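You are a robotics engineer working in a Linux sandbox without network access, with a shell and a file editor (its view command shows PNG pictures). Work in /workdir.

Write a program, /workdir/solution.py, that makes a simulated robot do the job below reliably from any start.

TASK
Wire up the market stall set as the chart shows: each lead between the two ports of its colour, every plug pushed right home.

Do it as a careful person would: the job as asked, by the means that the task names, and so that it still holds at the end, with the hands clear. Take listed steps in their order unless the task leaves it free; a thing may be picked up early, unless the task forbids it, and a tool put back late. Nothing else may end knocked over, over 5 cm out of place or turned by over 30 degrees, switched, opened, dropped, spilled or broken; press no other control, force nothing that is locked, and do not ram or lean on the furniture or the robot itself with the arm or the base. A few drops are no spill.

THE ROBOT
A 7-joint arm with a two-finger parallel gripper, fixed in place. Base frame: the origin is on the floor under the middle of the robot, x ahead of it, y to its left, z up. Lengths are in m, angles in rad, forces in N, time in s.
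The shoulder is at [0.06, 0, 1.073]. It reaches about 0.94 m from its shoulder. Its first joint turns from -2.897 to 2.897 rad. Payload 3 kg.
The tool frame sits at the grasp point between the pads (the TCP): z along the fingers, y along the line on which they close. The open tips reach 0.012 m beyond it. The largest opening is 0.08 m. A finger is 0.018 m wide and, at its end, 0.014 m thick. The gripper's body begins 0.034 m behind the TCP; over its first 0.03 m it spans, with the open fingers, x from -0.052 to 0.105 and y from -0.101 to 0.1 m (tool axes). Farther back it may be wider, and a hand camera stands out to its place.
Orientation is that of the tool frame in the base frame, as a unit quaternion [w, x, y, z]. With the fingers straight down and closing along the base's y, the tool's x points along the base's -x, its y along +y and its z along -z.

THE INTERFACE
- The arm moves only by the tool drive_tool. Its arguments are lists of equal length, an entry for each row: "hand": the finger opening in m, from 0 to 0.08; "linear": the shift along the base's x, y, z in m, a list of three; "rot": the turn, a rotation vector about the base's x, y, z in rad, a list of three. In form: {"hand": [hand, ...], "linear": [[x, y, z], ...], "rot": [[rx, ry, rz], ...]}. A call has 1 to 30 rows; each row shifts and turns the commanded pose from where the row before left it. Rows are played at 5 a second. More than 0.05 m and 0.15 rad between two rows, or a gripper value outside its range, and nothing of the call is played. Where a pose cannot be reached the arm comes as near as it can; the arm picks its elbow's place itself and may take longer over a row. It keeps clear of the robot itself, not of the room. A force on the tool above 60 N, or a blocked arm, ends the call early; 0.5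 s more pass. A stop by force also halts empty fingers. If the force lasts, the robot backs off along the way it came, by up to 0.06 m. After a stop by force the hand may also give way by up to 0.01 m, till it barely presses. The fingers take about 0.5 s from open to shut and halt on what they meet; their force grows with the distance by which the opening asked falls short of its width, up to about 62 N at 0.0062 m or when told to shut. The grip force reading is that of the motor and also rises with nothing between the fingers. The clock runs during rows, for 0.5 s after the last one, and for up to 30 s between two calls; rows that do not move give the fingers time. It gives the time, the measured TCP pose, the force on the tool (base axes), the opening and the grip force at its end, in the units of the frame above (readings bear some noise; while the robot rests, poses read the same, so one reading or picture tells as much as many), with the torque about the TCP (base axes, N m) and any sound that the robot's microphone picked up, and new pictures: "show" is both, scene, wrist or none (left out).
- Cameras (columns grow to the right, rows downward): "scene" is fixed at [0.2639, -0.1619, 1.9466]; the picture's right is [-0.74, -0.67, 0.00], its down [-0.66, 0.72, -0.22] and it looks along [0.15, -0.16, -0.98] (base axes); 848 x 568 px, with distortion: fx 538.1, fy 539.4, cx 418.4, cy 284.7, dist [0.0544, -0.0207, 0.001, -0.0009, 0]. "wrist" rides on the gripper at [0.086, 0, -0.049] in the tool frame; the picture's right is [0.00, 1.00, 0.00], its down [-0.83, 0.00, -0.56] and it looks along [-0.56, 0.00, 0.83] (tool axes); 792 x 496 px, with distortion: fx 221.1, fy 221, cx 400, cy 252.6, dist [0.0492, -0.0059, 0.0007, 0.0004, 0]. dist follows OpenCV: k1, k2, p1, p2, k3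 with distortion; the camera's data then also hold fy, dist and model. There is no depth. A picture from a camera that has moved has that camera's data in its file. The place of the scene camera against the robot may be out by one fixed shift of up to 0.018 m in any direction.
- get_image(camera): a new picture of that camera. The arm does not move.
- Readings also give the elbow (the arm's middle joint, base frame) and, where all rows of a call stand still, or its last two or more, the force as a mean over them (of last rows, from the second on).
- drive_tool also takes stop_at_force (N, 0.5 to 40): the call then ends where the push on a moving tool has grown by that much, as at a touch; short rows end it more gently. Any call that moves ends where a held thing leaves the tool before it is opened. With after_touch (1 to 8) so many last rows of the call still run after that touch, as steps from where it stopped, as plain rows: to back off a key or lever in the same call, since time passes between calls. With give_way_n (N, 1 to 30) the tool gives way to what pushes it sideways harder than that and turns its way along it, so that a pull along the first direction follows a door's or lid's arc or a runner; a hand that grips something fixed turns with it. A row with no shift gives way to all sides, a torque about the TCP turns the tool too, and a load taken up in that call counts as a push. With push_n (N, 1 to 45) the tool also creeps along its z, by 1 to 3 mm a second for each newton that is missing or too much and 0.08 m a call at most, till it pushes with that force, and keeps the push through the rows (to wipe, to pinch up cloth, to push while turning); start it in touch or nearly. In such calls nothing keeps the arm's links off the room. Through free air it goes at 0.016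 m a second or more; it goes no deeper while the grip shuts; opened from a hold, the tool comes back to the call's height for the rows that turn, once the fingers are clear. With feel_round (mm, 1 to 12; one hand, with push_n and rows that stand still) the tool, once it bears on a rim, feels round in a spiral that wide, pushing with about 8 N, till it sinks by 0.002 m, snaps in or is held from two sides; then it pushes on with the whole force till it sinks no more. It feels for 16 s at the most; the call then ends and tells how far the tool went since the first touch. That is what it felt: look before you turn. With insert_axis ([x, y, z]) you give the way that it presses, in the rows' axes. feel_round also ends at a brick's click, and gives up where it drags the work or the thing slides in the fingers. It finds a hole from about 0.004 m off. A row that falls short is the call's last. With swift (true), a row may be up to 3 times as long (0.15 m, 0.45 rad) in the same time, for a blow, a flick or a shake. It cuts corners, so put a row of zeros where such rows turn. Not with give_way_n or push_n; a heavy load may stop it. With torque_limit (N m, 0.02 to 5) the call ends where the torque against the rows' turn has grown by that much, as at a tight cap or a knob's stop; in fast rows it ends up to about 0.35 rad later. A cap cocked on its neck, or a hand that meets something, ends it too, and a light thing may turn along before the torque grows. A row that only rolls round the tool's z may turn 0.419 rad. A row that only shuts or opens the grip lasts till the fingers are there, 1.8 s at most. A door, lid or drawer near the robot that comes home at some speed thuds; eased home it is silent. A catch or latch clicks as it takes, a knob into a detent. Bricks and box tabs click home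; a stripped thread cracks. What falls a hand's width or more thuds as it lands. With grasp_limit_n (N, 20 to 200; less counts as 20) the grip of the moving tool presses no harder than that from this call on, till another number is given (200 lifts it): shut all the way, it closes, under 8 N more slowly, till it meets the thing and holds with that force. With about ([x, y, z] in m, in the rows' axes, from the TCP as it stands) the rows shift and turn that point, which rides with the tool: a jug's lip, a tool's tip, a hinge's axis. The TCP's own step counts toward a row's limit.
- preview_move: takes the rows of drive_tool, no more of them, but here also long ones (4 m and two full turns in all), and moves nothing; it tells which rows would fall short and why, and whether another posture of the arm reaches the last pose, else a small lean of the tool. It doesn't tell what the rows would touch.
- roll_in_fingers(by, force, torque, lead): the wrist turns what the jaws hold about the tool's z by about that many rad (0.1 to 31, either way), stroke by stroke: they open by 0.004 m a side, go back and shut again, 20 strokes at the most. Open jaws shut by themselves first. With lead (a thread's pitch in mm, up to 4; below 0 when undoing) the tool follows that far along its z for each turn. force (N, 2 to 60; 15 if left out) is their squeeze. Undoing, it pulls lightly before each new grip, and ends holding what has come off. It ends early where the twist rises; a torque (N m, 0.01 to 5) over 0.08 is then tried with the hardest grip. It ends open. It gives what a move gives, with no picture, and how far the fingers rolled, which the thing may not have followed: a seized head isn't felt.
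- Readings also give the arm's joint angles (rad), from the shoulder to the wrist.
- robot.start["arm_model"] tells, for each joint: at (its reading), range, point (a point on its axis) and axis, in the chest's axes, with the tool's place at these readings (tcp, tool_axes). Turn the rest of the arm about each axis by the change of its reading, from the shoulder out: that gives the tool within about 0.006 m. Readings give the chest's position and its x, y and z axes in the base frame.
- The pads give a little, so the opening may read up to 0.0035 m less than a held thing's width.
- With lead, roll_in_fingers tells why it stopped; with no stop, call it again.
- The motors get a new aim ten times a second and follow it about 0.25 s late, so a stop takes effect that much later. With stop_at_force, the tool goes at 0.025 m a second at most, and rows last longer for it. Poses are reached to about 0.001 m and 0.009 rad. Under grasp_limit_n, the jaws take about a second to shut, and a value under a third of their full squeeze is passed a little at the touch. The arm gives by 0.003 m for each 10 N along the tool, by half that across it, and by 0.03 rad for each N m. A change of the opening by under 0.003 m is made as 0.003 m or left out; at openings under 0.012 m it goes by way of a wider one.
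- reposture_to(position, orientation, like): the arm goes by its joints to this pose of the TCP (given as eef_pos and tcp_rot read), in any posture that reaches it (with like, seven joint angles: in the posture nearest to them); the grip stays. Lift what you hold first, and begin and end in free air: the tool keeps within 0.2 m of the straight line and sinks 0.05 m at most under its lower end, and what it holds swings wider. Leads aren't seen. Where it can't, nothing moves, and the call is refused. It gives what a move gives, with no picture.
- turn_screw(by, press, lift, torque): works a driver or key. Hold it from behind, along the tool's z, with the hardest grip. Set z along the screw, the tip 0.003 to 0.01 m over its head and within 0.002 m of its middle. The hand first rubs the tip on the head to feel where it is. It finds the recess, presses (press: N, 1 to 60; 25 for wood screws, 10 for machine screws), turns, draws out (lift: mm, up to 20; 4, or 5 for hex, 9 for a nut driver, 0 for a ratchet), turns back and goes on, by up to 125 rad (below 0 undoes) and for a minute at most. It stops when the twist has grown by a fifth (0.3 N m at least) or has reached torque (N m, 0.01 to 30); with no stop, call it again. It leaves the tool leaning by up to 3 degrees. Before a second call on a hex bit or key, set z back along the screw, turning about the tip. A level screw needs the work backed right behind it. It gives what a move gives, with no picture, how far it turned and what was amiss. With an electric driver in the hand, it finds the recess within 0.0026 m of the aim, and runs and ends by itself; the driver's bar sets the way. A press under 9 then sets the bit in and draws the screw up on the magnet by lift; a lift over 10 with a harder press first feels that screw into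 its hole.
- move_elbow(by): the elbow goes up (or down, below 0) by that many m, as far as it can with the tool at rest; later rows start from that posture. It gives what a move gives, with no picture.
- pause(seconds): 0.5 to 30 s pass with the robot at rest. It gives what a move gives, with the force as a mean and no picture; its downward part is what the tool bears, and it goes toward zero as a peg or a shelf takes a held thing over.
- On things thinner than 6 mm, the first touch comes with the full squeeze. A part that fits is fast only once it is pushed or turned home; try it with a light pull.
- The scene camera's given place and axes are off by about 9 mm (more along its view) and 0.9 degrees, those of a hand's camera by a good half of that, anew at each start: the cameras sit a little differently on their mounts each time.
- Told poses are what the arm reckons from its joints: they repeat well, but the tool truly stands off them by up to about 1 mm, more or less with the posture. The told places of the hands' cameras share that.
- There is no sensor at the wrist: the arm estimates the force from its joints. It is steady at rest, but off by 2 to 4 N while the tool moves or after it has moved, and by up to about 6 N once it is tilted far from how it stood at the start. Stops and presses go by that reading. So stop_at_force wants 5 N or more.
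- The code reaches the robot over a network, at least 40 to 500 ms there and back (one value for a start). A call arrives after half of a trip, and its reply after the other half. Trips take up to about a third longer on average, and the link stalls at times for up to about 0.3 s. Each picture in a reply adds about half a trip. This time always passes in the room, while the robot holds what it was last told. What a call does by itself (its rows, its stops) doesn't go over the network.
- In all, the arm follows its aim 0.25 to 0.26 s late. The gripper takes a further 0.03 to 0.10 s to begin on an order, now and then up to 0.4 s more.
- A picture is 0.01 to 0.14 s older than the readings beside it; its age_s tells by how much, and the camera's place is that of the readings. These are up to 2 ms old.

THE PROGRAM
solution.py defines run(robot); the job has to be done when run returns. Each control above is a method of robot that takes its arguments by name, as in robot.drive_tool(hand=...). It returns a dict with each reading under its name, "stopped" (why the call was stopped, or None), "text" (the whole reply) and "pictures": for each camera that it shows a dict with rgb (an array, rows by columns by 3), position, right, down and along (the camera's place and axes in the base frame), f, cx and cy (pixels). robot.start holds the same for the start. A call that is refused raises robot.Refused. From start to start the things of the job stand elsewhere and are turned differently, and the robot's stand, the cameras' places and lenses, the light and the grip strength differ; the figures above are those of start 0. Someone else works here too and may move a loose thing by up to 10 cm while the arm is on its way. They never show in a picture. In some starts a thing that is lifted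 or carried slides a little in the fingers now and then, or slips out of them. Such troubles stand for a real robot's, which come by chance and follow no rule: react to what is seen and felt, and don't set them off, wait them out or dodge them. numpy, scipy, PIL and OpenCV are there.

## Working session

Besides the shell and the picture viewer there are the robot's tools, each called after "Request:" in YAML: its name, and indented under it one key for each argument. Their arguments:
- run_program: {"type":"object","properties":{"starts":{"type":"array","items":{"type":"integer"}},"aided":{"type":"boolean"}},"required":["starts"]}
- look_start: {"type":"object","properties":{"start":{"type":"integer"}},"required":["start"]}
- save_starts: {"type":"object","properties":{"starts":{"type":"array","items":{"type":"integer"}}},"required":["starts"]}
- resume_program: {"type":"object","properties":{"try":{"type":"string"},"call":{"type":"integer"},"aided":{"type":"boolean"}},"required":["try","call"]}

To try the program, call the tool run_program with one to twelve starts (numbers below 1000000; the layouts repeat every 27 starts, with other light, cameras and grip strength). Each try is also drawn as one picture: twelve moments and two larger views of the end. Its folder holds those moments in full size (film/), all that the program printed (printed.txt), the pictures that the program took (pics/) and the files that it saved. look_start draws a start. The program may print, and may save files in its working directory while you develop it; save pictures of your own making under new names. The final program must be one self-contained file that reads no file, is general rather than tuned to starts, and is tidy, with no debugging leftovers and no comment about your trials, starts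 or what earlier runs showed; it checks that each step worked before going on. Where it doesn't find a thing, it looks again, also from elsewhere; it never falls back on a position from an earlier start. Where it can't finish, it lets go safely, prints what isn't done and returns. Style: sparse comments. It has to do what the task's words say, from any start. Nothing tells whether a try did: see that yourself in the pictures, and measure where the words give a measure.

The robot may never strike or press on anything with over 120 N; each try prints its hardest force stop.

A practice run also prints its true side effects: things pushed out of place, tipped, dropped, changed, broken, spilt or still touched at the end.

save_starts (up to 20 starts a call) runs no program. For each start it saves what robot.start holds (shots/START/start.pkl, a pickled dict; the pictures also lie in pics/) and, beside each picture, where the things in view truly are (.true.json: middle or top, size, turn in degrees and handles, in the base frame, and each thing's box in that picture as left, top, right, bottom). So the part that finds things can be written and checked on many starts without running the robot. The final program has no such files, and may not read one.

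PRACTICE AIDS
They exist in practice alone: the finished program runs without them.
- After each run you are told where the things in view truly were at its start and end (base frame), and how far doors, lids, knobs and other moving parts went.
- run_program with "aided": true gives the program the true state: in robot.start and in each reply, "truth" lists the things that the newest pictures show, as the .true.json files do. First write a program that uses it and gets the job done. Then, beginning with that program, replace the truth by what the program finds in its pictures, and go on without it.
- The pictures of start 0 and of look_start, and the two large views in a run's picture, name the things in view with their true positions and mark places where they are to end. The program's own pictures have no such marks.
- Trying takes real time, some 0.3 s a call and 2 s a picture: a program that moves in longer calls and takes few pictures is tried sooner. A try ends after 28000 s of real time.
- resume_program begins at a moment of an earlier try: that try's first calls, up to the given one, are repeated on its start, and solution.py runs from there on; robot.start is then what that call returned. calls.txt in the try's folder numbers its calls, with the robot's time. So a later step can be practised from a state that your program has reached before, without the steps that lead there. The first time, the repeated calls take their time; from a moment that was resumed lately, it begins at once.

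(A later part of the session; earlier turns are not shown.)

```bash
cd /workdir && cat src/70_socket.py src/65_room.py src/80_job.py
```

```text
# ---------------------------------------------------------------- pushing in

class Socket:
    """Works a held plug into a port. Depths are those of the plug's tip behind the port's face."""

    def __init__(self, arm, mouth, held_tip, hold):
        self.arm, self.mouth, self.held_tip, self.hold = arm, mouth, held_tip, hold
        self.nose, self.width = KINDS[mouth.colour].nose, arm.width
        self.slides = mouth.device not in SCREWED_DOWN
        self.usual_push = GENTLE_PUSH if self.slides else FIRM_PUSH
        self.trim, self.rest_force = np.zeros(3), np.clip(arm.force, -3, 3)
        self.depth, self.peak = self.tip[0], 0.0
        self.deepest = self.room_ahead()
        arm.sounds = ""

    def room_ahead(self):
        """The depth up to which the hand keeps off the devices and within reach."""
        for depth in np.arange(0.0035, self.nose + 0.0155, 0.0005):
            place, axes = self.pose(min(depth, self.nose))
            if min(self.arm.stall.hand_room([place], axes), self.arm.reach_left(*self.pose(depth))) < 0.0005:
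                break
        return depth - 0.0005

    def pose(self, depth, yaw=0.0, pitch=0.0):
        axes = tool_axes(self.mouth.yaw + yaw, self.hold.tilt - pitch, self.hold.roll)
        return self.mouth.at(*(self.trim + [depth, 0, 0])) - axes @ self.held_tip, axes

    @property
    def tip(self):
        return self.mouth.local(self.arm.place + self.arm.axes @ self.held_tip)

    @property
    def load(self):
        """The hand's force on the port: inward, left and up."""
        return (self.rest_force - self.arm.force) @ self.mouth.axes

    @property
    def past_home(self):
        """Whether more of a push would only shove the device along."""
        if self.mouth.device in self.arm.stall.slippery:
            return self.tip[0] > self.nose - 0.003
        return self.tip[0] > self.nose + (0.0005 if self.slides and self.load[0] > 10 else 0.003)

    def move(self, depth, yaw=0.0, pitch=0.0, step=0.003, **options):
        self.depth = min(depth, self.deepest)
        done = self.arm.go(*self.pose(self.depth, yaw, pitch), step=step, swing=0.025, **options)
        self.peak = max(self.peak, self.load[0] * (self.tip[0] > 0.002))
        dbg("      d=%.1f" % (depth * 1e3), np.round(self.tip * 1e3, 1), *np.round(self.load, 1), self.arm.reply.get("heard") or "")  #DBG
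        return done and abs(self.arm.width - self.width) < 0.0015

    def give_way(self):
        self.trim[1:] -= 0.00012 * (self.load[1:] - np.clip(self.load[1:], -3, 3))

    def line_up(self):
        for depth in np.arange(-0.016, -0.14, -0.015):
            way = [self.pose(depth), self.pose(-0.016), self.pose(-0.008)]
            if self.arm.is_clear(way, 0.001):
                return self.arm.follow(way, step=0.01, swing=0.1, stop_at_force=TAUT)
        return False

    def advance(self, most):
        """Pushes on in small steps, up to the next snap; the farther in the tip is, the harder it may push."""
        snapped = self.arm.snapped
        while self.arm.snapped == snapped and self.depth < self.deepest and not self.past_home:
            spare = np.clip(8 + 5000 * self.tip[0], 8, most) - self.load[0]
            inside = self.tip[0] > 0.003
            if inside:
                self.give_way()
            step = np.clip(0.0003 * spare, 0.0012, 0.0026) if inside else 0.0017
            if spare < 0 or not self.move(max(self.depth, 0) + step):
                break

    def enter(self):
        """Eases the tip past the rim and on; where it meets the rim, it tries a little to each side."""
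        if not self.line_up():
            return False
        self.trim += 0.8 * np.clip([-0.008, 0, 0] - self.tip, -0.002, 0.002)
        centred, reached = self.trim, {}
        for offset in ((0, 0), (0, 0.002), (0, -0.002), (0.002, 0), (-0.002, 0), None):
            offset = offset or max(reached, key=reached.get)
            self.trim = centred + [0, *offset]
            if not self.move(-0.003):
                break
            self.trim += 0.7 * np.clip([-0.003, *offset] - self.tip, -0.001, 0.001)
            self.rest_force = np.clip(self.arm.force, -6, 6)
            self.advance(self.usual_push)
            reached[offset] = self.tip[0]
            if self.arm.snapped or self.tip[0] > min(0.001, np.median([*reached.values()])) + 0.002:
                return True
            self.move(-0.005)
        self.leave()
        return False

    def leave(self):
        self.move(-0.025, step=0.005)

    def rock(self, most, angle):
        for yaw, pitch in angle * np.array([(0, -1), (0, 0.85), (0.5, 0), (-0.5, 0), (0, 0)]):
            if self.arm.snapped or self.past_home or self.load[0] < 8:
                break
            self.give_way()
            self.move(self.depth + 0.0002 * np.clip(most - self.load[0], 0, 10), yaw, pitch)

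    def push_home(self, most):
        """Pushes till the plug snaps in, rocking it a little if it binds, and then on to its stop."""
        for push, angle in ((self.usual_push, 0.07), (1.4 * self.usual_push, 0.11), (most, 0.07)):
            if not self.arm.snapped:
                self.advance(min(push, most))
                self.rock(min(push, most), angle)
        if self.slides and self.past_home and not self.arm.snapped:
            self.arm.stall.slippery.add(self.mouth.device)
        if self.arm.snapped:
            self.settle(rocking=self.peak > 18)
        return self.arm.snapped

    def settle(self, rocking):
        self.advance(min(self.peak + 10, 1.3 * self.usual_push))
        for yaw, pitch in ((0, -0.07), (0.02, 0.03), (-0.02, 0), (0, 0)) * bool(rocking):
            self.move(self.depth, yaw, pitch)

    def holds(self):
        """Whether the socket keeps the plug from following the hand to either side."""
        depth, places = self.tip[0] - 0.001, []
        for side in (0.0015, -0.003, 0.0015):
            self.trim[1] += side
            self.move(depth)
            places.append(self.tip[1])
        return places[0] - places[1] < 0.0018


# ---------------------------------------------------------------- making room

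PUSH_OPENING = 0.03
FINGERTIP = np.array([-0.009, -PUSH_OPENING / 2 - 0.012, 0.012])


def hold_pose(plug, hold):
    """The tool's pose when it holds a plug in this way."""
    axes = frame(*plug.angles[:2], hold.roll)
    above = hold.lift + finger_drop(hold.tilt) - plug.kind.height / 2
    return plug.at(hold.along) + above * axes[:, 2], axes @ tool_axes(0.0, hold.tilt)


def best_hold(arm, port, holds, out=0.0, supposed=None, enough=0.005):
    """The first hold that leaves the hand enough room with the plug so far out, or the best; and that room."""
    def room(hold):
        place, axes = hold_pose(Plug(port.colour, port.at(-BODY / 2 - out), [port.yaw, 0, 0]), hold)
        way_in = place - np.outer([0, 0.02, 0.05], port.axes[:, 0])
        return min(arm.stall.hand_room(way_in, axes, supposed=supposed), arm.reach_left(place, axes) - 0.004,
                   place[2] + (HAND @ axes[2]).min() - arm.stall.level - CABLE, enough)

    best = (-np.inf, None)
    for hold, roll in itertools.product(holds, sorted(KINDS[port.colour].rolls, key=lambda roll: abs(roll - port.roll))):
        if best[0] < enough:
            hold = hold._replace(roll=roll)
            best = max(best, (room(hold), hold))
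    return best[::-1]


def has_room(arm, port, margin, supposed=None):
    """Whether a plug can be set into the port and then pressed home."""
    return all(best_hold(arm, port, holds, out, supposed, margin)[1] >= margin
               for holds, out in ((TABLE_HOLDS, KINDS[port.colour].nose - 0.007), (PRESS_HOLDS, 0.0)))


def middle_of(device):
    return np.mean(BODIES[device][0], 0) * [1, 1, 0]


def shifted(port, shift, swing):
    """A lone port after its device has been shifted, and turned about its middle."""
    middle = middle_of(port.device)
    return port.moved(port.at(*middle) + shift - frame(port.yaw + swing) @ middle, port.yaw + swing)


def at_handle(port, rise=0.0):
    return port.at(*HANDLE) + rise * UP, tool_axes(port.yaw, 0.42) @ turn([0, 0, -np.pi / 2])


class LooseEnd:
    """The drawer or the battery, which may stand so that the hand cannot get at its port or its neighbour's."""

    def __init__(self, scout, port, neighbour):
        self.scout, self.arm, self.stall = scout, scout.arm, scout.stall
        self.port, self.neighbour, self.first = port, neighbour, port.moved(port.place)
        self.middle = middle_of(port.device)
        self.too_heavy, self.moves = False, 0

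    def offset(self, pose):
        return pose.at(*self.middle) - self.first.at(*self.middle), wrap(pose.yaw - self.first.yaw)

    def in_place(self, pose, share=1.0):
        shift, swing = self.offset(pose)
        return np.linalg.norm(shift) < share * MOST_SHIFT and abs(swing) < share * MOST_SWING

    def outline(self, pose):
        low, high = BODIES[pose.device][0]
        ticks = [np.linspace(low[i], high[i], 15) for i in (0, 1)]
        return pose.place + lattice(*ticks, [0.002 - PORT_HEIGHT]) @ pose.axes.T

    def gap_to_others(self, points):
        return self.stall.clearance(points, self.port.moved(None))

    def would_do(self, pose, margin):
        needed = [pose] * (not self.port.home) + [self.neighbour] * (not self.neighbour.home)
        return all(has_room(self.arm, port, margin, pose) for port in needed)

    def plan_push(self, spare, share):
        """The least push on its face, with one fingertip, that makes room even if it then slides on by so much."""
        port, others = self.port, self.port.moved(None)
        low, high = BODIES[port.device][0]
        places = np.linspace(low[1] + 0.02, high[1] - 0.02, 5)
        for way, slant, left in lattice(np.arange(0.006, 0.044, 0.004), (0, -0.35, 0.35), places):
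            # A box slides along the push and turns with its moment.
            shift, contact = way * heading(slant), np.array([0, left, 0.025])
            swing = 1.7 * np.cross(contact - self.middle, shift)[2] / np.sum((low - self.middle)[:2] ** 2)
            pose = shifted(port, port.axes @ shift, swing)
            if not self.in_place(pose, share) or self.gap_to_others(self.outline(pose)) < 0.003:
                continue
            axes = tool_axes(port.yaw + max(swing, 0) + 0.15, 0.75)
            path = [at.at(*contact + [ahead, 0, 0]) - axes @ FINGERTIP
                    for at, ahead in ((port, -0.02), (port, -0.004), (pose, 0.001))]
            if (self.stall.hand_room(path, axes, supposed=others) > 0.005 and self.arm.reach_left(path[2], axes) > 0.01
                    and all(self.would_do(pose.moved(pose.at(slid)), 0.005) for slid in (spare, 0))):
                dbg("push", port.device[0], "%.0f %.1f %.0f %.0f %.0f" % (way * 1e3, slant, left * 1e3, np.degrees(swing), spare * 1e3))  #DBG
                return path, axes, port.axes @ shift, swing
        return None

    def push(self, path, axes, shift, swing):
        arm, port, goal = self.arm, self.port, path[2]
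        if not self.scout.travel(path[0], axes, hand=PUSH_OPENING):
            return
        arm.go(path[1], step=0.004)
        for _ in range(10):
            # The arm gives like a spring, so an aim that is never far ahead of it bounds the force.
            start, way = arm.place, goal + arm.aim - 2 * arm.place
            arm.go(start + way * 0.013 / max(np.linalg.norm(way), 0.013), step=0.0015, stop_at_force=35)
            if min((goal - arm.place) @ shift / 4, (arm.place - start) @ shift) < 0.0005 * np.linalg.norm(shift):
                break
        share = np.clip(1 - (goal - arm.place) @ shift / (shift @ shift), 0, 2)
        self.too_heavy = share < 0.3 and np.linalg.norm(arm.force) > 20
        arm.go(arm.place - 0.015 * port.axes[:, 0], step=0.01)
        pose = shifted(port, share * shift, share * swing)
        self.stall.put(port, pose.place, pose.yaw)
        if port.filled:
            self.scout.seated(port, [self.scout.look_at_seat(port, left) for left in (0.03, -0.07)])
        else:
            self.scout.look_at_port(port)

    def plan_slide(self):
        """The least move of the battery by its handle, sideways first, that makes room."""
        axes = self.stall.axes
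        moves = lattice(np.arange(-8, 8) * 0.01, np.arange(-9, 1) * 0.01, np.arange(-4, 11) * 0.07)
        effort = np.column_stack([np.hypot(moves[:, 0], moves[:, 1]) / MOST_SHIFT, np.abs(moves[:, 2]) / MOST_SWING])
        for ahead, left, swing in moves[np.argsort(np.linalg.norm(effort, 3, axis=1))]:
            pose = shifted(self.port, axes @ [ahead, left, 0], swing)
            outline = self.outline(pose)
            behind, beside, _ = np.abs(self.neighbour.local(outline)).max(0)
            astray = (shifted(pose, axes @ [error, 0.008, 0], 0) for error in (0.008, -0.008))
            if (behind < 0.29 and beside < 0.34 and self.gap_to_others(outline) > 0.01
                    and all(self.would_do(other, 0.005) for other in astray)):
                dbg("slide", ahead, left, np.degrees(swing))  #DBG
                return [shifted(self.port, axes @ [0, left, 0], swing), pose]
        return None

    def drag(self, path, swing):
        """A handle that lags behind the turn prises the fingers apart; the hand turns farther by that lag."""
        arm, square, lag = self.arm, self.arm.width, 0.0
        place, axes = path[-1]
        for _ in range(8):
            arrived = arm.follow(path, step=0.004, swing=0.035, rest=2)
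            allowed, lag = lag, np.copysign(np.arctan((arm.width - square) / 0.021), swing)
            if not arrived or abs(lag - allowed) < 0.05 or abs(lag) > 0.95:
                break
            path = [(place + (arm.aim - arm.place) * [1, 1, 0], axes @ turn([0, 0, -lag]))]
        return lag

    def slide(self, poses):
        """Slides the battery by its handle through the given poses of its port."""
        arm, port = self.arm, self.port

        def above(place, axes):
            return [(place - 0.06 * axes[:, 2], axes), (place + 0.13 * UP - 0.1 * self.stall.axes[:, 0], axes)]

        place, axes = at_handle(port)
        way_in = above(place, axes)[::-1]
        if not arm.can_follow(way_in + [at_handle(pose) for pose in [port] + poses]):
            self.scout.unwind(place)
        if arm.follow(way_in, hand=0.045) and arm.go(place, step=0.01, stop_at_force=10):
            arm.shut(FULL_SQUEEZE)
            if 0.01 < arm.width < 0.022:
                # Bearing part of its weight keeps it from tipping.
                lag = self.drag([at_handle(pose, 0.006) for pose in [port] + poses], wrap(poses[-1].yaw - port.yaw))
                yaw = bearing(np.cross(UP, arm.axes[:, 0])) - lag
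                self.stall.put(port, np.r_[(arm.place - frame(yaw) @ HANDLE)[:2], port.place[2]], yaw)
                arm.go(np.r_[arm.place[:2], place[2]], arm.axes, step=0.002)
            arm.go(hand=0.045, rest=2)
        arm.follow(above(arm.aim, arm.aim_axes) + [(self.neighbour.at(-0.1, -0.14, 0.24), tool_axes(port.yaw, 0.1))])

    def move_aside(self):
        """A short push comes first, then the battery's handle, and a long push only where there is no other way."""
        by_handle = self.port.device == "battery" and self.arm.reach_left(*at_handle(self.port)) > 0.003
        for spare, share in [(0.014, 0.75), (0.004, 1.05)][:2 - by_handle]:
            if not self.too_heavy and (plan := self.plan_push(spare, share)):
                self.push(*plan)
                return True
        if not (by_handle and self.scout.look_at_battery()):
            return False
        if poses := self.plan_slide():
            self.slide(poses)
        self.scout.look_at_port(self.port)
        return True

    def make_room(self):
        """Moves it as little as it takes; False if it was left as it stood."""
        before = self.moves
        while self.moves < min(before + 3, 8) and not self.would_do(self.port, 0.003) and self.move_aside():
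            self.moves += 1
        return self.moves > before

    def put_back(self):
        """Brings the battery back near its first pose, if it had to go far."""
        for _ in range(3):
            if self.in_place(self.port) or not self.scout.look_at_battery():
                return
            shift, swing = self.offset(self.port)
            shift *= min(1, 0.7 * MOST_SHIFT / max(np.linalg.norm(shift), 1e-6))
            self.slide([shifted(self.first, shift, np.clip(swing, -0.75 * MOST_SWING, 0.75 * MOST_SWING))])
            self.scout.look_at_battery()


# ---------------------------------------------------------------- the job

def find_ends(fitter, patches):
    drawer, printer, *_, modem, battery = fitter.stall.ports
    for port, neighbour in ((drawer, printer), (battery, modem)):
        if not fitter.place_loose(port, patches, 3):
            if not fitter.place_loose(port, patches, 1) and port is battery:
                fitter.look_at_battery()
            fitter.look_at_port(port)
        if port.place is None:
            raise Stuck(f"the {port.device}'s port was not found")
        fitter.ends[port.colour] = LooseEnd(fitter, port, neighbour)


def wire_up(fitter):
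    stall, battery = fitter.stall, fitter.ends["red"]
    battery.make_room()
    for _ in range(3):
        colours = [colour for colour in KINDS if stall.free(colour)]
        if colours:
            fitter.sweep(lambda: False)
        while colours:
            colour = fitter.next_lead(colours)
            colours.remove(colour)
            fitter.fit_lead(colour)
        dbg("== inspect 0")  #DBG
        fitter.inspect(stall.ports)
        if all(port.home for port in stall.ports):
            break
        if len(LOG) > 500: break  #DBG
    if not battery.in_place(battery.port):
        battery.put_back()
        fitter.inspect([battery.neighbour])
    for end in fitter.ends.values():
        if not end.in_place(end.port):
            print(f"Not done: the {end.port.device} is not back in its place.")
    for port in stall.ports:
        if not port.home:
            print(f"Not done: no plug is home in the {port.device}'s {port.colour} port.")


def run(robot):
    arm = Arm(robot)
    dbg_start(arm)  #DBG
    try:
        stall, patches = survey(arm)
        arm.stall, fitter = stall, Fitter(arm, stall)
        STATE.update(stall=stall, arm=arm)  #DBG
        find_ends(fitter, patches)
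        wire_up(fitter)
        fitter.travel(stall.at(-0.2, np.clip(stall.local(arm.aim)[1], -0.25, 0.25), 0.25), tool_axes(stall.yaw, 0.1))
    except (Stuck, robot.Refused) as reason:
        print(f"Not done: the stall is not wired up, as {reason}.")
        arm.go(hand=min(arm.width + 0.01, 0.08), rest=2)
        arm.go(arm.aim + 0.08 * UP - 0.04 * arm.aim_axes[:, 2])
    finally:  #DBG
        dbg_end(arm)  #DBG
```

```bash
cd /workdir && cat src/10_core.py src/40_arm.py src/60_scout.py; python t33.py 058; python t39.py 058
```

```text
"""Wires up the stall: each lead goes between the two ports of its colour."""
import contextlib
import itertools
from collections import Counter, namedtuple
from functools import cached_property

import cv2
import numpy as np
from scipy.optimize import least_squares
from scipy.spatial.transform import Rotation

UP = np.array([0.0, 0.0, 1.0])

ROLLS = (0.0, 0.3, -0.3, 0.45, -0.45, 0.58, -0.58)
# hue and hue range in degrees, hole in square mm, plug body and nose in m, the rolls at which it goes in
Kind = namedtuple("Kind", "hue hues hole width height nose rolls", defaults=[(0.0,)])
KINDS = {
    "orange": Kind(21, (11, 35), 143, 0.015, 0.015, 0.013),
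    "blue": Kind(218, (195, 250), 103, 0.017, 0.010, 0.009),
    "green": Kind(117, (85, 165), 100, 0.017, 0.010, 0.009),
    "yellow": Kind(45, (35, 72), 143, 0.015, 0.015, 0.013),
    "red": Kind(0, (-30, 11), 48, 0.012, 0.012, 0.010, ROLLS),
}
# the chart's devices and their ports, from left to right
CHART = {"drawer": ["orange"], "printer": ["orange", "blue"], "till": ["blue", "green", "yellow"],
         "reader": ["green"], "modem": ["yellow", "red"], "battery": ["red"]}
SCREWED_DOWN = ("printer", "reader", "modem")
PORT_PITCH = 0.06
BODY = 0.028
CABLE = 0.004
BEVEL = 0.0006
PORT_HEIGHT = 0.040
SEAT_GAP = 0.0013
LEAD_LENGTH = 0.41

# the fingers' lean, their place ahead of the body's rear end and above its underside, and the plug's roll
Hold = namedtuple("Hold", "tilt along lift roll", defaults=[0.0014, 0.0])
TABLE_HOLDS = [Hold(0.55, 0.001), Hold(0.585, -0.004)]
PRESS_HOLDS = [Hold(0.78, -0.001, -0.004), *TABLE_HOLDS]
SPARE_OPENING = 0.007
PAD_GIVE = 0.0013
EMPTY = 0.0007
# forces in N; a plug that is held lightly can line itself up with its port
PLUG_SQUEEZE = 32
FULL_SQUEEZE = 200
GENTLE_PUSH = 12
FIRM_PUSH = 34
TAUT = 11
TUG = 15
CARRY_HEIGHT = 0.075
SAFE_HEIGHT = 0.32
# how far a device may be left from where it stood
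MOST_SHIFT = 0.042
MOST_SWING = np.radians(25)


class Stuck(Exception):
    pass


# ---------------------------------------------------------------- geometry

def heading(yaw):
    return np.array([np.cos(yaw), np.sin(yaw), 0.0])


def bearing(v):
    return float(np.arctan2(v[1], v[0]))


def wrap(angle, period=2 * np.pi):
    return (angle + period / 2) % period - period / 2


def turn(rotvec):
    return cv2.Rodrigues(np.asarray(rotvec, float))[0]


def spin_between(axes, goal_axes):
    return Rotation.from_matrix(goal_axes @ axes.T).as_rotvec()


def frame(yaw, pitch=0.0, roll=0.0):
    """Columns: ahead, left, up. Positive pitch dips the nose."""
    return turn([0, 0, yaw]) @ turn([0, pitch, 0]) @ turn([roll, 0, 0])


def tool_axes(yaw, tilt, roll=0.0):
    """Fingers down, leaning ahead by tilt, with the camera behind them."""
    return frame(yaw, 0.0, roll) @ turn([0, np.pi - tilt, 0])


def box_gap(points, box):
    """Least distance from the points to a box given by two corners; below zero inside it."""
    out = np.maximum(np.subtract(box[0], points), np.subtract(points, box[1]))
    return (np.linalg.norm(np.maximum(out, 0), axis=-1) + np.minimum(out.max(-1), 0)).min()


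def lattice(*ticks):
    return np.array(list(itertools.product(*ticks)), float)


def sample(image, uv):
    uv = np.asarray(uv, np.float32)
    flat = uv.reshape(-1, 2)
    padded = np.zeros((-(-max(len(flat), 1) // 256) * 256, 2), np.float32)
    padded[:len(flat)] = flat
    out = cv2.remap(image, padded.reshape(-1, 256, 2), None, cv2.INTER_LINEAR)
    return out.reshape((-1,) + image.shape[2:])[:len(flat)].reshape(uv.shape[:-1] + image.shape[2:])


def disc(radius):
    return cv2.getStructuringElement(cv2.MORPH_ELLIPSE, (2 * radius + 1, 2 * radius + 1))


# ---------------------------------------------------------------- camera

class Lens:
    """What is learnt about the wrist camera: its error on the mount and its colour cast."""

    def __init__(self):
        self.error = np.zeros(6)
        self.white = None


class View:
    def __init__(self, picture, lens):
        self.lens = lens
        self.rgb = np.asarray(picture["rgb"], np.uint8)
        self.told_place = np.array(picture["position"], float)
        axes = np.column_stack([picture["right"], picture["down"], picture["along"]])
        self.told_axes = Rotation.from_matrix(axes).as_matrix()
        self.focal = np.array([picture["f"], picture.get("fy", picture["f"])], float)
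        self.middle = np.array([picture["cx"], picture["cy"]], float)
        self.dist = np.array(picture.get("dist", np.zeros(5)), float)

    @property
    def place(self):
        return self.told_place + self.told_axes @ self.lens.error[:3]

    @property
    def axes(self):
        return self.told_axes @ turn(self.lens.error[3:])

    def distort(self, n):
        k1, k2, p1, p2, k3 = self.dist
        x, y = n[..., 0], n[..., 1]
        r2 = np.minimum(x * x + y * y, 6.0)
        gain = 1 + r2 * (k1 + r2 * (k2 + r2 * k3))
        return np.stack([x * gain + 2 * p1 * x * y + p2 * (r2 + 2 * x * x),
                         y * gain + p1 * (r2 + 2 * y * y) + 2 * p2 * x * y], -1)

    def to_pixels(self, n):
        return self.distort(n) * self.focal + self.middle

    def to_plane(self, uv):
        target = (np.asarray(uv, float) - self.middle) / self.focal
        n = target.copy()
        for _ in range(10):
            n += 0.9 * (target - self.distort(n))
        return n

    def project(self, points):
        c = (points - self.place) @ self.axes
        return self.to_pixels(np.clip(c[..., :2] / np.maximum(c[..., 2:], 1e-4), -9, 9))

    def rays(self, uv):
        n = self.to_plane(uv)
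        return np.concatenate([n, np.ones_like(n[..., :1])], -1) @ self.axes.T

    def on_level(self, uv, z):
        d = self.rays(uv)
        return self.place + d * (z - self.place[2]) / np.minimum(d[..., 2:], -1e-3)

    def shows(self, uv, margin=2):
        size = np.array(self.rgb.shape[1::-1])
        return np.all((uv > margin) & (uv < size - 1 - margin), -1)

    @cached_property
    def hsv(self):
        rgb = cv2.GaussianBlur(np.float32(self.rgb), (0, 0), 0.6)
        white = grey_of(self.rgb) if self.lens.white is None else self.lens.white
        hsv = cv2.cvtColor(rgb * np.float32(white.mean() / white / 255), cv2.COLOR_RGB2HSV)
        hsv[..., 0] = (hsv[..., 0] + 60) % 360 - 60
        return hsv

    def mask(self, hues, saturation=0.33, fringe=3):
        """Pixels of these hues, without the dim fringe that blur and reflections add."""
        h, s, v = np.moveaxis(self.hsv, -1, 0)
        akin = (h > hues[0] - 55) & (h < hues[1] + 55)
        strong = s * v > np.maximum(0.1, 0.42 * cv2.dilate(s * v * akin, disc(fringe)))
        return np.uint8((h >= hues[0]) & (h < hues[1]) & (s > saturation) & strong)

    @cached_property
    def leads(self):
        return {colour: np.float32(self.mask(kind.hues)) for colour, kind in KINDS.items()}

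    def tint(self, colour, around):
        """1 for the colour as it looks among the given pixels, 0 for any shade of grey."""
        low, high = np.maximum(around.min(0), 0).astype(int), np.maximum(around.max(0), 0).astype(int) + 1
        part = np.s_[low[1]:high[1], low[0]:high[0]]
        pixels = self.rgb[part][self.leads[colour][part] > 0]
        if len(pixels) < 10:
            return np.zeros(self.rgb.shape[:2], np.float32)
        return contrast(self.rgb, np.median(pixels, 0), self.lens.white)


def contrast(rgb, colour, ground):
    weights = colour - ground * (colour @ ground) / (ground @ ground)
    return np.float32(rgb) @ np.float32(weights / max(weights @ colour, 1.0))


def grey_of(rgb):
    """The commonest pale tint in a picture, which is that of the table."""
    px = rgb[::4, ::4].reshape(-1, 3).astype(float)
    px = px[(px.min(1) > 0.7 * px.max(1)) & (px.min(1) > 70) & (px.max(1) < 250)]
    if len(px) < 100:
        return np.ones(3)
    tint = px / px.mean(1, keepdims=True)
    grey = np.median(tint, 0)
    for _ in range(4):
        gap = np.linalg.norm(tint - grey, axis=1)
        grey = tint[gap <= np.percentile(gap, 40)].mean(0)
    return grey


# ---------------------------------------------------------------- arm

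def hand_points():
    """Points on the hand in the tool frame: its body's rounded edges, the box in front, camera and flange."""
    across = np.linspace(-0.101, 0.101, 68)
    half = np.interp(np.abs(across), [0.088, 0.097, 0.101], [0.02, 0.016, 0.01])
    ring = [0.05 * heading(angle) - depth * UP for angle in np.arange(12) * np.pi / 6 for depth in (0.12, 0.2)]
    return np.concatenate(
        [np.column_stack([side * share * half, across, np.full(68, z)])
         for side in (-1, 1) for share, z in ((0.75, -0.034), (1, -0.038), (1, -0.07), (1, -0.1))]
        + [lattice((-0.01, -0.003, 0.003, 0.01), (-0.101, 0.101), np.arange(-0.034, -0.1, -0.005)),
           lattice((-0.053, -0.04), (-0.016, 0, 0.016), (-0.047, -0.066, -0.085)),
           lattice((0.08, 0.088, 0.096), np.linspace(-0.018, 0.018, 5), (-0.051,)),
           lattice((0.111,), np.linspace(-0.018, 0.018, 5), (-0.07,)), ring])


def finger_points(opening):
    across = opening / 2 + np.array([0, 0.007, 0.014])
    return lattice((-0.009, 0, 0.009), np.r_[across, -across], (0.012, 0.002))


def finger_drop(tilt):
    """How far the lowest corner of a finger lies below the TCP."""
    return 0.009 * abs(np.sin(tilt)) + 0.012 * np.cos(tilt)


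HAND = hand_points()
HAND_BODY = ((-0.018, -0.1, -0.1), (0.018, 0.1, -0.034))


class Arm:
    def __init__(self, robot):
        self.robot = robot
        self.lens = Lens()
        self.sounds = ""
        self.stall, self.carried = None, np.zeros((0, 3))
        self.note(robot.start)
        self.aim, self.aim_axes = self.place, self.axes
        self.hand = min(0.08, self.width)
        model = robot.start["arm_model"]
        shoulder, elbow, wrist = (np.array(model["point"][i]) for i in (1, 3, 5))
        self.shoulder = shoulder + robot.start["chest position"]
        self.span = np.linalg.norm(elbow - shoulder) + np.linalg.norm(wrist - elbow)
        self.wrist_back = abs((wrist - model["tcp"]) @ model["axis"][6])
        self.wrist_out = np.linalg.norm(np.cross(wrist - model["tcp"], model["axis"][6]))
        self.mid_roll = np.mean(model["range"][6])

    def note(self, reply):
        self.reply = reply
        self.place = np.array(reply["eef_pos"], float)
        w, x, y, z = reply["tcp_rot"]
        self.axes = Rotation.from_quat([x, y, z, w]).as_matrix()
        self.width = reply["gripper_width"]
        self.force = np.array(reply.get("mean force", reply["wrist_force"]), float)
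        picture = (reply.get("pictures") or {}).get("wrist")
        self.view = View(picture, self.lens) if picture else None
        self.sounds += str(reply.get("heard") or "")
        LOG.append(reply)  #DBG

    @property
    def held_back(self):
        return "force" in str(self.reply.get("stopped"))

    @property
    def snapped(self):
        return self.sounds.rfind("snap") > self.sounds.rfind("pop")

    def reach_left(self, place, axes):
        x, y, z = (place - self.shoulder) @ axes
        return self.span - np.hypot(z - self.wrist_back, np.hypot(x, y) - self.wrist_out)

    def within_reach(self, place, axes):
        while self.reach_left(place, axes) < 0.015:
            place = place - 0.01 * heading(bearing(place - self.shoulder))
        return place

    def easy_tilt(self, place, tilt):
        """Near the shoulder the wrist cannot lean the fingers far ahead."""
        return min(tilt, max(0.1, 2.2 * (np.linalg.norm((place - self.shoulder)[:2]) - 0.36)))

    def clearance(self, place, axes):
        points = np.r_[HAND, finger_points(max(self.hand, self.width)), finger_points(self.hand), self.carried]
        return self.stall.hand_room([place], axes, points) if self.stall else 1.0

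    def poses_along(self, waypoints, step=0.012, swing=0.1, start=None):
        place, axes = start or (self.aim, self.aim_axes)
        for goal, goal_axes in waypoints:
            shift, spin = goal - place, spin_between(axes, goal_axes)
            count = int(max(np.linalg.norm(shift) / step, np.linalg.norm(spin) / swing)) + 1
            for share in np.arange(1, count + 1) / count:
                yield place + share * shift, turn(share * spin) @ axes
            place, axes = goal, goal_axes

    def is_clear(self, waypoints, margin):
        return all(self.clearance(*pose) >= margin for pose in self.poses_along(waypoints))

    def paced(self, waypoints, step, swing):
        """A pose for each row; they lie closer together where the hand is near a device."""
        last = (self.aim, self.aim_axes)
        for pose in self.poses_along(waypoints, step, swing):
            near = min(self.clearance(*pose), self.clearance(*last) + 0.006) < 0.011
            yield from self.poses_along([pose], 0.005, 0.04, last) if near else [pose]
            last = pose

    def rows_through(self, poses):
        """The robot takes rows to four decimals, so they are rounded such that they still add up."""
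        poses = [(self.aim, self.aim_axes), *poses]
        rows = [np.r_[b[0] - a[0], spin_between(a[1], b[1])] for a, b in zip(poses, poses[1:])]
        return np.diff(np.round(np.cumsum([np.zeros(6), *rows], 0), 4), axis=0).round(4)

    def can_follow(self, waypoints):
        rows = self.rows_through(self.poses_along(waypoints, 1.0, 2.0))
        try:
            text = self.robot.preview_move(hand=[self.hand] * len(rows), linear=rows[:, :3].tolist(),
                                           rot=rows[:, 3:].tolist())["text"]
        except self.robot.Refused:
            return False
        dbg("   preview", text[:200])  #DBG
        return "short" not in text

    def follow(self, waypoints, hand=None, step=0.04, swing=0.14, rest=0, look=False, **options):
        """Drives through the waypoints; False if the robot stopped or fell short."""
        narrow = self.hand
        if hand is not None:
            self.hand = round(float(hand), 4)
        rows = np.r_[self.rows_through(self.paced(waypoints, step, swing)), np.zeros((max(rest, 2 * look), 6))]
        # The fingers open only once the hand is well on its way.
        rows = np.c_[rows, np.where(np.arange(len(rows)) < (len(rows) - 3) // 2, min(narrow, self.hand), self.hand)]
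        if not self.play(rows, look, **options):
            return False
        dbg_move(self, waypoints, options)  #DBG
        # A stop leaves the robot's own aim unknown; at rest in free air it shows again.
        if look and np.linalg.norm(spin_between(self.aim_axes, self.axes)) > 0.009:
            self.aim_axes = self.axes
        if look and np.linalg.norm(self.aim - self.place) > 0.002:
            self.aim = self.place
        return True

    def play(self, rows, look=False, **options):
        """A row holds a shift, a turn and an opening."""
        while len(rows):
            part, rows = rows[:30], rows[30:]
            show = {"show": "wrist"} if look and not len(rows) else {}
            self.note(self.robot.drive_tool(hand=part[:, 6].tolist(), linear=part[:, :3].tolist(),
                                            rot=part[:, 3:6].tolist(), **show, **options))
            if self.reply["stopped"] or "out of reach" in self.reply["text"]:
                dbg_move(self, [(self.place,)], options)  #DBG
                self.aim, self.aim_axes, self.view = self.place, self.axes, None
                return False
            for row in part:
                self.aim, self.aim_axes = self.aim + row[:3], turn(row[3:6]) @ self.aim_axes
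        return True

    def go(self, place=None, axes=None, **options):
        return self.follow([(self.aim if place is None else place, self.aim_axes if axes is None else axes)], **options)

    def shut(self, squeeze):
        self.go(hand=0.0, rest=3, grasp_limit_n=squeeze)

    def look(self, place=None, axes=None, **options):
        self.go(place, axes, look=True, **options)
        return self.picture()

    def picture(self):
        if self.view is None:
            pictures = self.robot.get_image(camera="wrist")["pictures"]
            self.view = View(pictures["wrist"], self.lens)
            LOG.append(dict(self.reply, pictures=pictures))  #DBG
            dbg("   #%d P image" % (len(LOG) - 1))  #DBG
        return self.view

    def is_snagged(self, held_colour):
        """Whether the picture shows another lead across the fingers."""
        view, along = self.picture(), np.linspace(-0.032, 0.006, 60)
        across = self.width / 2 + np.interp(along, [-0.032, -0.008, 0], [0.018, 0.008, 0.005])
        faces = np.concatenate([np.column_stack([np.full(60, 0.009), side * across, along]) for side in (-1, 1)])
        others = sum(layer for colour, layer in view.leads.items() if colour != held_colour)
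        if sample(others, view.project(self.place + faces @ self.axes.T)).sum() > 4: dbg("  SNAG")  #DBG
        return sample(others, view.project(self.place + faces @ self.axes.T)).sum() > 4

    def ease(self):
        """Frees a cramped arm where it stands: the last joint turns off its stop and the elbow goes up."""
        roll = np.clip(self.mid_roll - self.reply["joint angles"][6], -1.0, 1.0)
        rolled = [(self.aim, self.aim_axes @ turn([0, 0, roll]))]
        if self.is_clear(rolled, 0.01):
            self.follow(rolled, stop_at_force=TUG)
        with contextlib.suppress(self.robot.Refused):
            self.note(self.robot.move_elbow(by=0.3))
            self.aim, self.aim_axes = self.place, self.axes
        dbg("  EASE")  #DBG

    def unwind(self, place):
        """Goes by the joints to a place in free air, ending with the elbow up and the wrist straight."""
        azimuth = bearing(place - self.shoulder)
        x, y, z, w = Rotation.from_matrix(tool_axes(azimuth, 0.0)).as_quat()
        with contextlib.suppress(self.robot.Refused):
            self.note(self.robot.reposture_to(position=place.tolist(), orientation=[w, x, y, z],
                                              like=[azimuth, 0.0, 0.0, 2.1, 0.0, 1.0, 0.0]))
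            dbg("   #%d unwound" % (len(LOG) - 1), self.reply["joint angles"])  #DBG
            self.aim, self.aim_axes = self.place, self.axes


# ---------------------------------------------------------------- moving and looking

class Scout:
    """Moves the hand about the stall and keeps track of what is loose there."""

    def __init__(self, arm, stall):
        self.arm, self.stall = arm, stall
        self.lying, self.overlaps, self.steep_view = [], set(), None

    def route(self, place, axes):
        """Waypoints to a pose that keep above the leads and off the devices."""
        arm, stall = self.arm, self.stall
        ends = [(arm.aim, arm.aim_axes), (place, axes)]
        needed = min(0.012, *(arm.clearance(*end) - 0.002 for end in ends))
        for front in (1.0, -0.06, -0.1, -0.15, -0.22):
            route = []
            for end, end_axes in ends:
                ahead, left, up = stall.local(end)
                route.append((stall.at(min(ahead, front), left, max(up, CARRY_HEIGHT)), end_axes))
            route.append(ends[1])
            if arm.is_clear(route, needed):
                break
        return route

    def unwind(self, towards):
        """Rises, with whatever lean the wrist allows, and takes up an easy posture again."""
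        arm, stall = self.arm, self.stall
        start, end = (stall.at(min(p[0], -0.17), p[1], SAFE_HEIGHT) for p in map(stall.local, (arm.aim, towards)))
        for tilt in (0.75, 0.2, 1.1):
            axes = tool_axes(bearing(start - arm.shoulder), tilt)
            arm.follow(self.route(arm.within_reach(start, axes), axes), stop_at_force=TUG)
            if stall.local(arm.place)[2] > 0.22:
                arm.unwind(arm.within_reach(end, tool_axes(0.0, 0.0)))
                return
            arm.ease()

    def shed_cable(self, towards):
        """A cable that has caught on a finger slips off when the hand goes the other way."""
        arm, stall = self.arm, self.stall
        left = stall.local(arm.place)[1]
        place = stall.at(-0.13, np.clip(left + np.copysign(0.4, left - stall.local(towards)[1]), -0.5, 0.5), 0.16)
        axes = tool_axes(stall.yaw, 0.1)
        arm.follow(self.route(arm.within_reach(place, axes), axes), stop_at_force=TUG)

    def travel(self, place, axes, **options):
        for last in (False, False, True):
            arrived = self.arm.follow(self.route(place, axes), stop_at_force=TUG, **options)
            if arrived or last:
                return arrived
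            if self.arm.held_back:
                self.shed_cable(place)
            else:
                self.unwind(place)

    def look_from(self, place, yaw, tilt, hand=0.08):
        """The hand goes wide open, so that no plug can catch behind the fingers."""
        axes = tool_axes(yaw, self.arm.easy_tilt(place, tilt))
        place = self.arm.within_reach(place, axes)
        while self.arm.clearance(place, axes) < 0.02:
            place = place - 0.01 * self.stall.axes[:, 0]
        self.travel(place, axes, hand=hand, look=True)
        return self.arm.picture()

    def note_plugs(self, view, left):
        stall = self.stall
        ahead, side = np.mgrid[-0.34:0.02:0.001, left - 0.22:left + 0.22:0.001]
        ground = stall.origin + np.stack([ahead, side, 0 * side], -1) @ stall.axes.T
        plugs = spot_plugs(view, ground)
        self.overlaps.update(overlaps(view, ground))

        def in_view(plug):
            sight = plug.place + np.outer(np.linspace(0, 0.5, 30), view.place - plug.place)
            return (abs(stall.local(plug.place)[1] - left) < 0.19 and view.shows(view.project(plug.corners())).all()
                    and stall.clearance(sight) > 0.002)

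        plugs = list(filter(in_view, plugs))
        kept = [p for p in self.lying if not in_view(p) and not any(q.is_at(p) for q in plugs)]
        self.lying = []
        for colour in KINDS:
            known = [plug for plug in plugs + kept if plug.colour == colour]
            self.lying += sorted(known, key=lambda plug: plug.match < 0.7)[:len(stall.free(colour))]
        dbg("  plugs", *["%s%s %.0f m%.2f" % (p.colour[0], np.round(stall.local(p.place)[:2] * 1e3), np.degrees(wrap(p.yaw - stall.yaw)), p.match) for p in plugs])  #DBG

    def look_down(self, point, height=0.115):
        """Takes a steep view of a point on the table and notes the plugs that it shows."""
        stall = self.stall
        place = np.r_[point[:2], stall.level + height] - 0.015 * stall.axes[:, 0]
        self.steep_view = self.look_from(place, stall.yaw, 0.05)
        self.note_plugs(self.steep_view, stall.local(point)[1])

    def sweep(self, enough, sides=(0.33, 0.0, -0.33), ahead=-0.17):
        if self.stall.local(self.arm.aim)[1] < 0:
            sides = sides[::-1]
        for side in sides:
            if not enough():
                self.look_down(self.stall.at(ahead, side, 0), height=0.16)

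    def likely_place(self, port):
        """Where a loose port was last seen, or else a place past its end of the row."""
        if port.place is not None:
            return port.place
        return self.stall.ports[1].at(0, 0.13) if port.device == "drawer" else self.stall.ports[-2].at(0, -0.11)

    def place_loose(self, port, patches, sightings):
        """Takes the pose of a loose device from its port's patches, if there are enough of them."""
        stall = self.stall
        others = [other.place for other in stall.ports if other.device != port.device and other.place is not None]
        for group in group_patches(patches, stall.level):
            place = group[0]["pose"][:3]
            if (len(group) >= sightings and np.linalg.norm(place - self.likely_place(port)) < 0.18
                    and np.linalg.norm(others - place, axis=1).min() > 0.04 and unlikeness(group, port.colour) < 20):
                pose = adjust([group], self.arm.lens)[0]
                if abs(pose[2] - stall.level - PORT_HEIGHT) < 0.004:
                    stall.put(port, pose[:3], pose[3])
                    dbg("loose", port.colour, len(group), np.round(stall.local(port.place) * 1e3, 1), np.degrees(port.yaw - stall.yaw))  #DBG
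                    return True
        return False

    def look_at_port(self, port):
        patches = []
        for swing, back in ((0.4, 0.07), (-0.3, 0.07), (0.0, 0.16), (0.5, 0.12), (-0.5, 0.12), (0.15, 0.08)):
            yaw = port.yaw + swing
            place = self.likely_place(port) + 0.06 * UP - (back + 0.08 * (port.place is None)) * heading(yaw)
            patches += find_patches(self.look_from(place, yaw, 0.45))
            if self.place_loose(port, patches, 2):
                return True
            self.place_loose(port, patches, 1)
        return False

    def look_at_battery(self):
        """Finds the battery by its handle, which shows even when the modem hides its port."""
        modem, port = self.stall.ports[-2:]
        for side, back in ((-0.14, 0.05), (-0.2, 0.1), (-0.07, 0.1)):
            view = self.look_from(modem.at(-back, side, 0.3), self.stall.yaw, 0.1)
            found = find_handle(view, self.stall, modem.at(0.12, -0.14))
            if found:
                self.stall.put(port, found.place, found.yaw)
                return True
        return False

    def look_at_seat(self, port, left):
        return self.look_from(port.at(-0.04, left, 0.1), self.stall.yaw, 0.2, hand=0.06)

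    def seated(self, port, views):
        """The plug that the views show in a port, and how far it stands out."""
        patch, plug = fit_seated(port, views)
        if port.device not in SCREWED_DOWN and patch.match < 0.6:
            elsewhere = fit_seated(seek_port(port, views), views)
            if elsewhere[0].match > 0.7:
                patch, plug = elsewhere
                self.stall.put(port, np.r_[patch.place[:2], port.place[2]], patch.yaw)
        face = patch.place if patch.match > 0.6 else port.place
        if port.device not in SCREWED_DOWN and np.linalg.norm(face - port.place) > 0.0015:
            lone = len(self.stall.on(port.device)) == 1
            self.stall.put(port, np.r_[face[:2], port.place[2]], patch.yaw if lone else port.yaw)
        gap = (face - plug.at(BODY)) @ port.axes[:, 0]
        dbg("  seat", port.colour, "%.1f m%.2f %.2f" % (gap * 1e3, plug.match, patch.match), np.round(port.local(plug.at(BODY)) * 1e3, 1))  #DBG
        likely = port.snapped and abs(gap) < 0.003
        return (plug, gap) if plug.match > (0.3 if likely else 0.55) else (None, np.inf)


058_start2027 o0: 0.2 o1: 1.2 b2:-0.4 b3: 1.5 g4: 1.1 y5: 0.7 g6: 0.3 y7:-1.0 r8:-0.4 r9:-0.4
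058_start2032 o0: 1.0 o1: 4.5 b2:-0.7 b3: 0.9 g4: 1.8 y5: 1.8 g6:-0.1 y7:-0.5 r8: 0.1 r9: 0.8
058_start2033 o0: 0.4 o1: 1.0 b2: 1.0 b3: 0.5 g4: 0.1 y5: 0.7 g6: 0.3 y7: 0.1 r8: 0.6 r9: 1.8
058_start2035 o0: 0.9 o1:-0.2 b2: 0.2 b3: 1.0 g4: 0.7 y5: 1.6 g6:-0.2 y7: 0.3 r8: 0.2 r9:-0.2
058_start2027
   battery pack #4(143,-397,84|-15) #35(147,-398,84|-13) #36(151,-400,84|-11) #37(156,-401,84|-8) #38(162,-403,84|-5) #45(166,-403,84|-3) #66(170,-403,84|-2) #69(173,-404,84|-2)
058_start2032
   battery pack #5(166,-372,82|-32) #26(167,-388,82|-25) #27(168,-398,82|-17) #28(166,-398,82|-10) #29(163,-400,82|-2) #442(162,-403,82|-0) #445(162,-407,82|-3) #447(162,-405,82|-10) #448(163,-402,82|-14)
058_start2033
   battery pack #4(159,-381,83|-22) #24(159,-407,83|-3) #124(162,-408,83|-3) #141(167,-410,83|-4)
058_start2035
   stall till #1(91,81,129|0) #219(95,81,129|-1)
   battery pack #4(42,-394,84|0) #19(46,-397,84|4) #29(50,-400,84|7) #254(53,-398,84|6) #256(57,-398,84|4) #258(61,-397,84|3) #260(65,-398,84|1)
```

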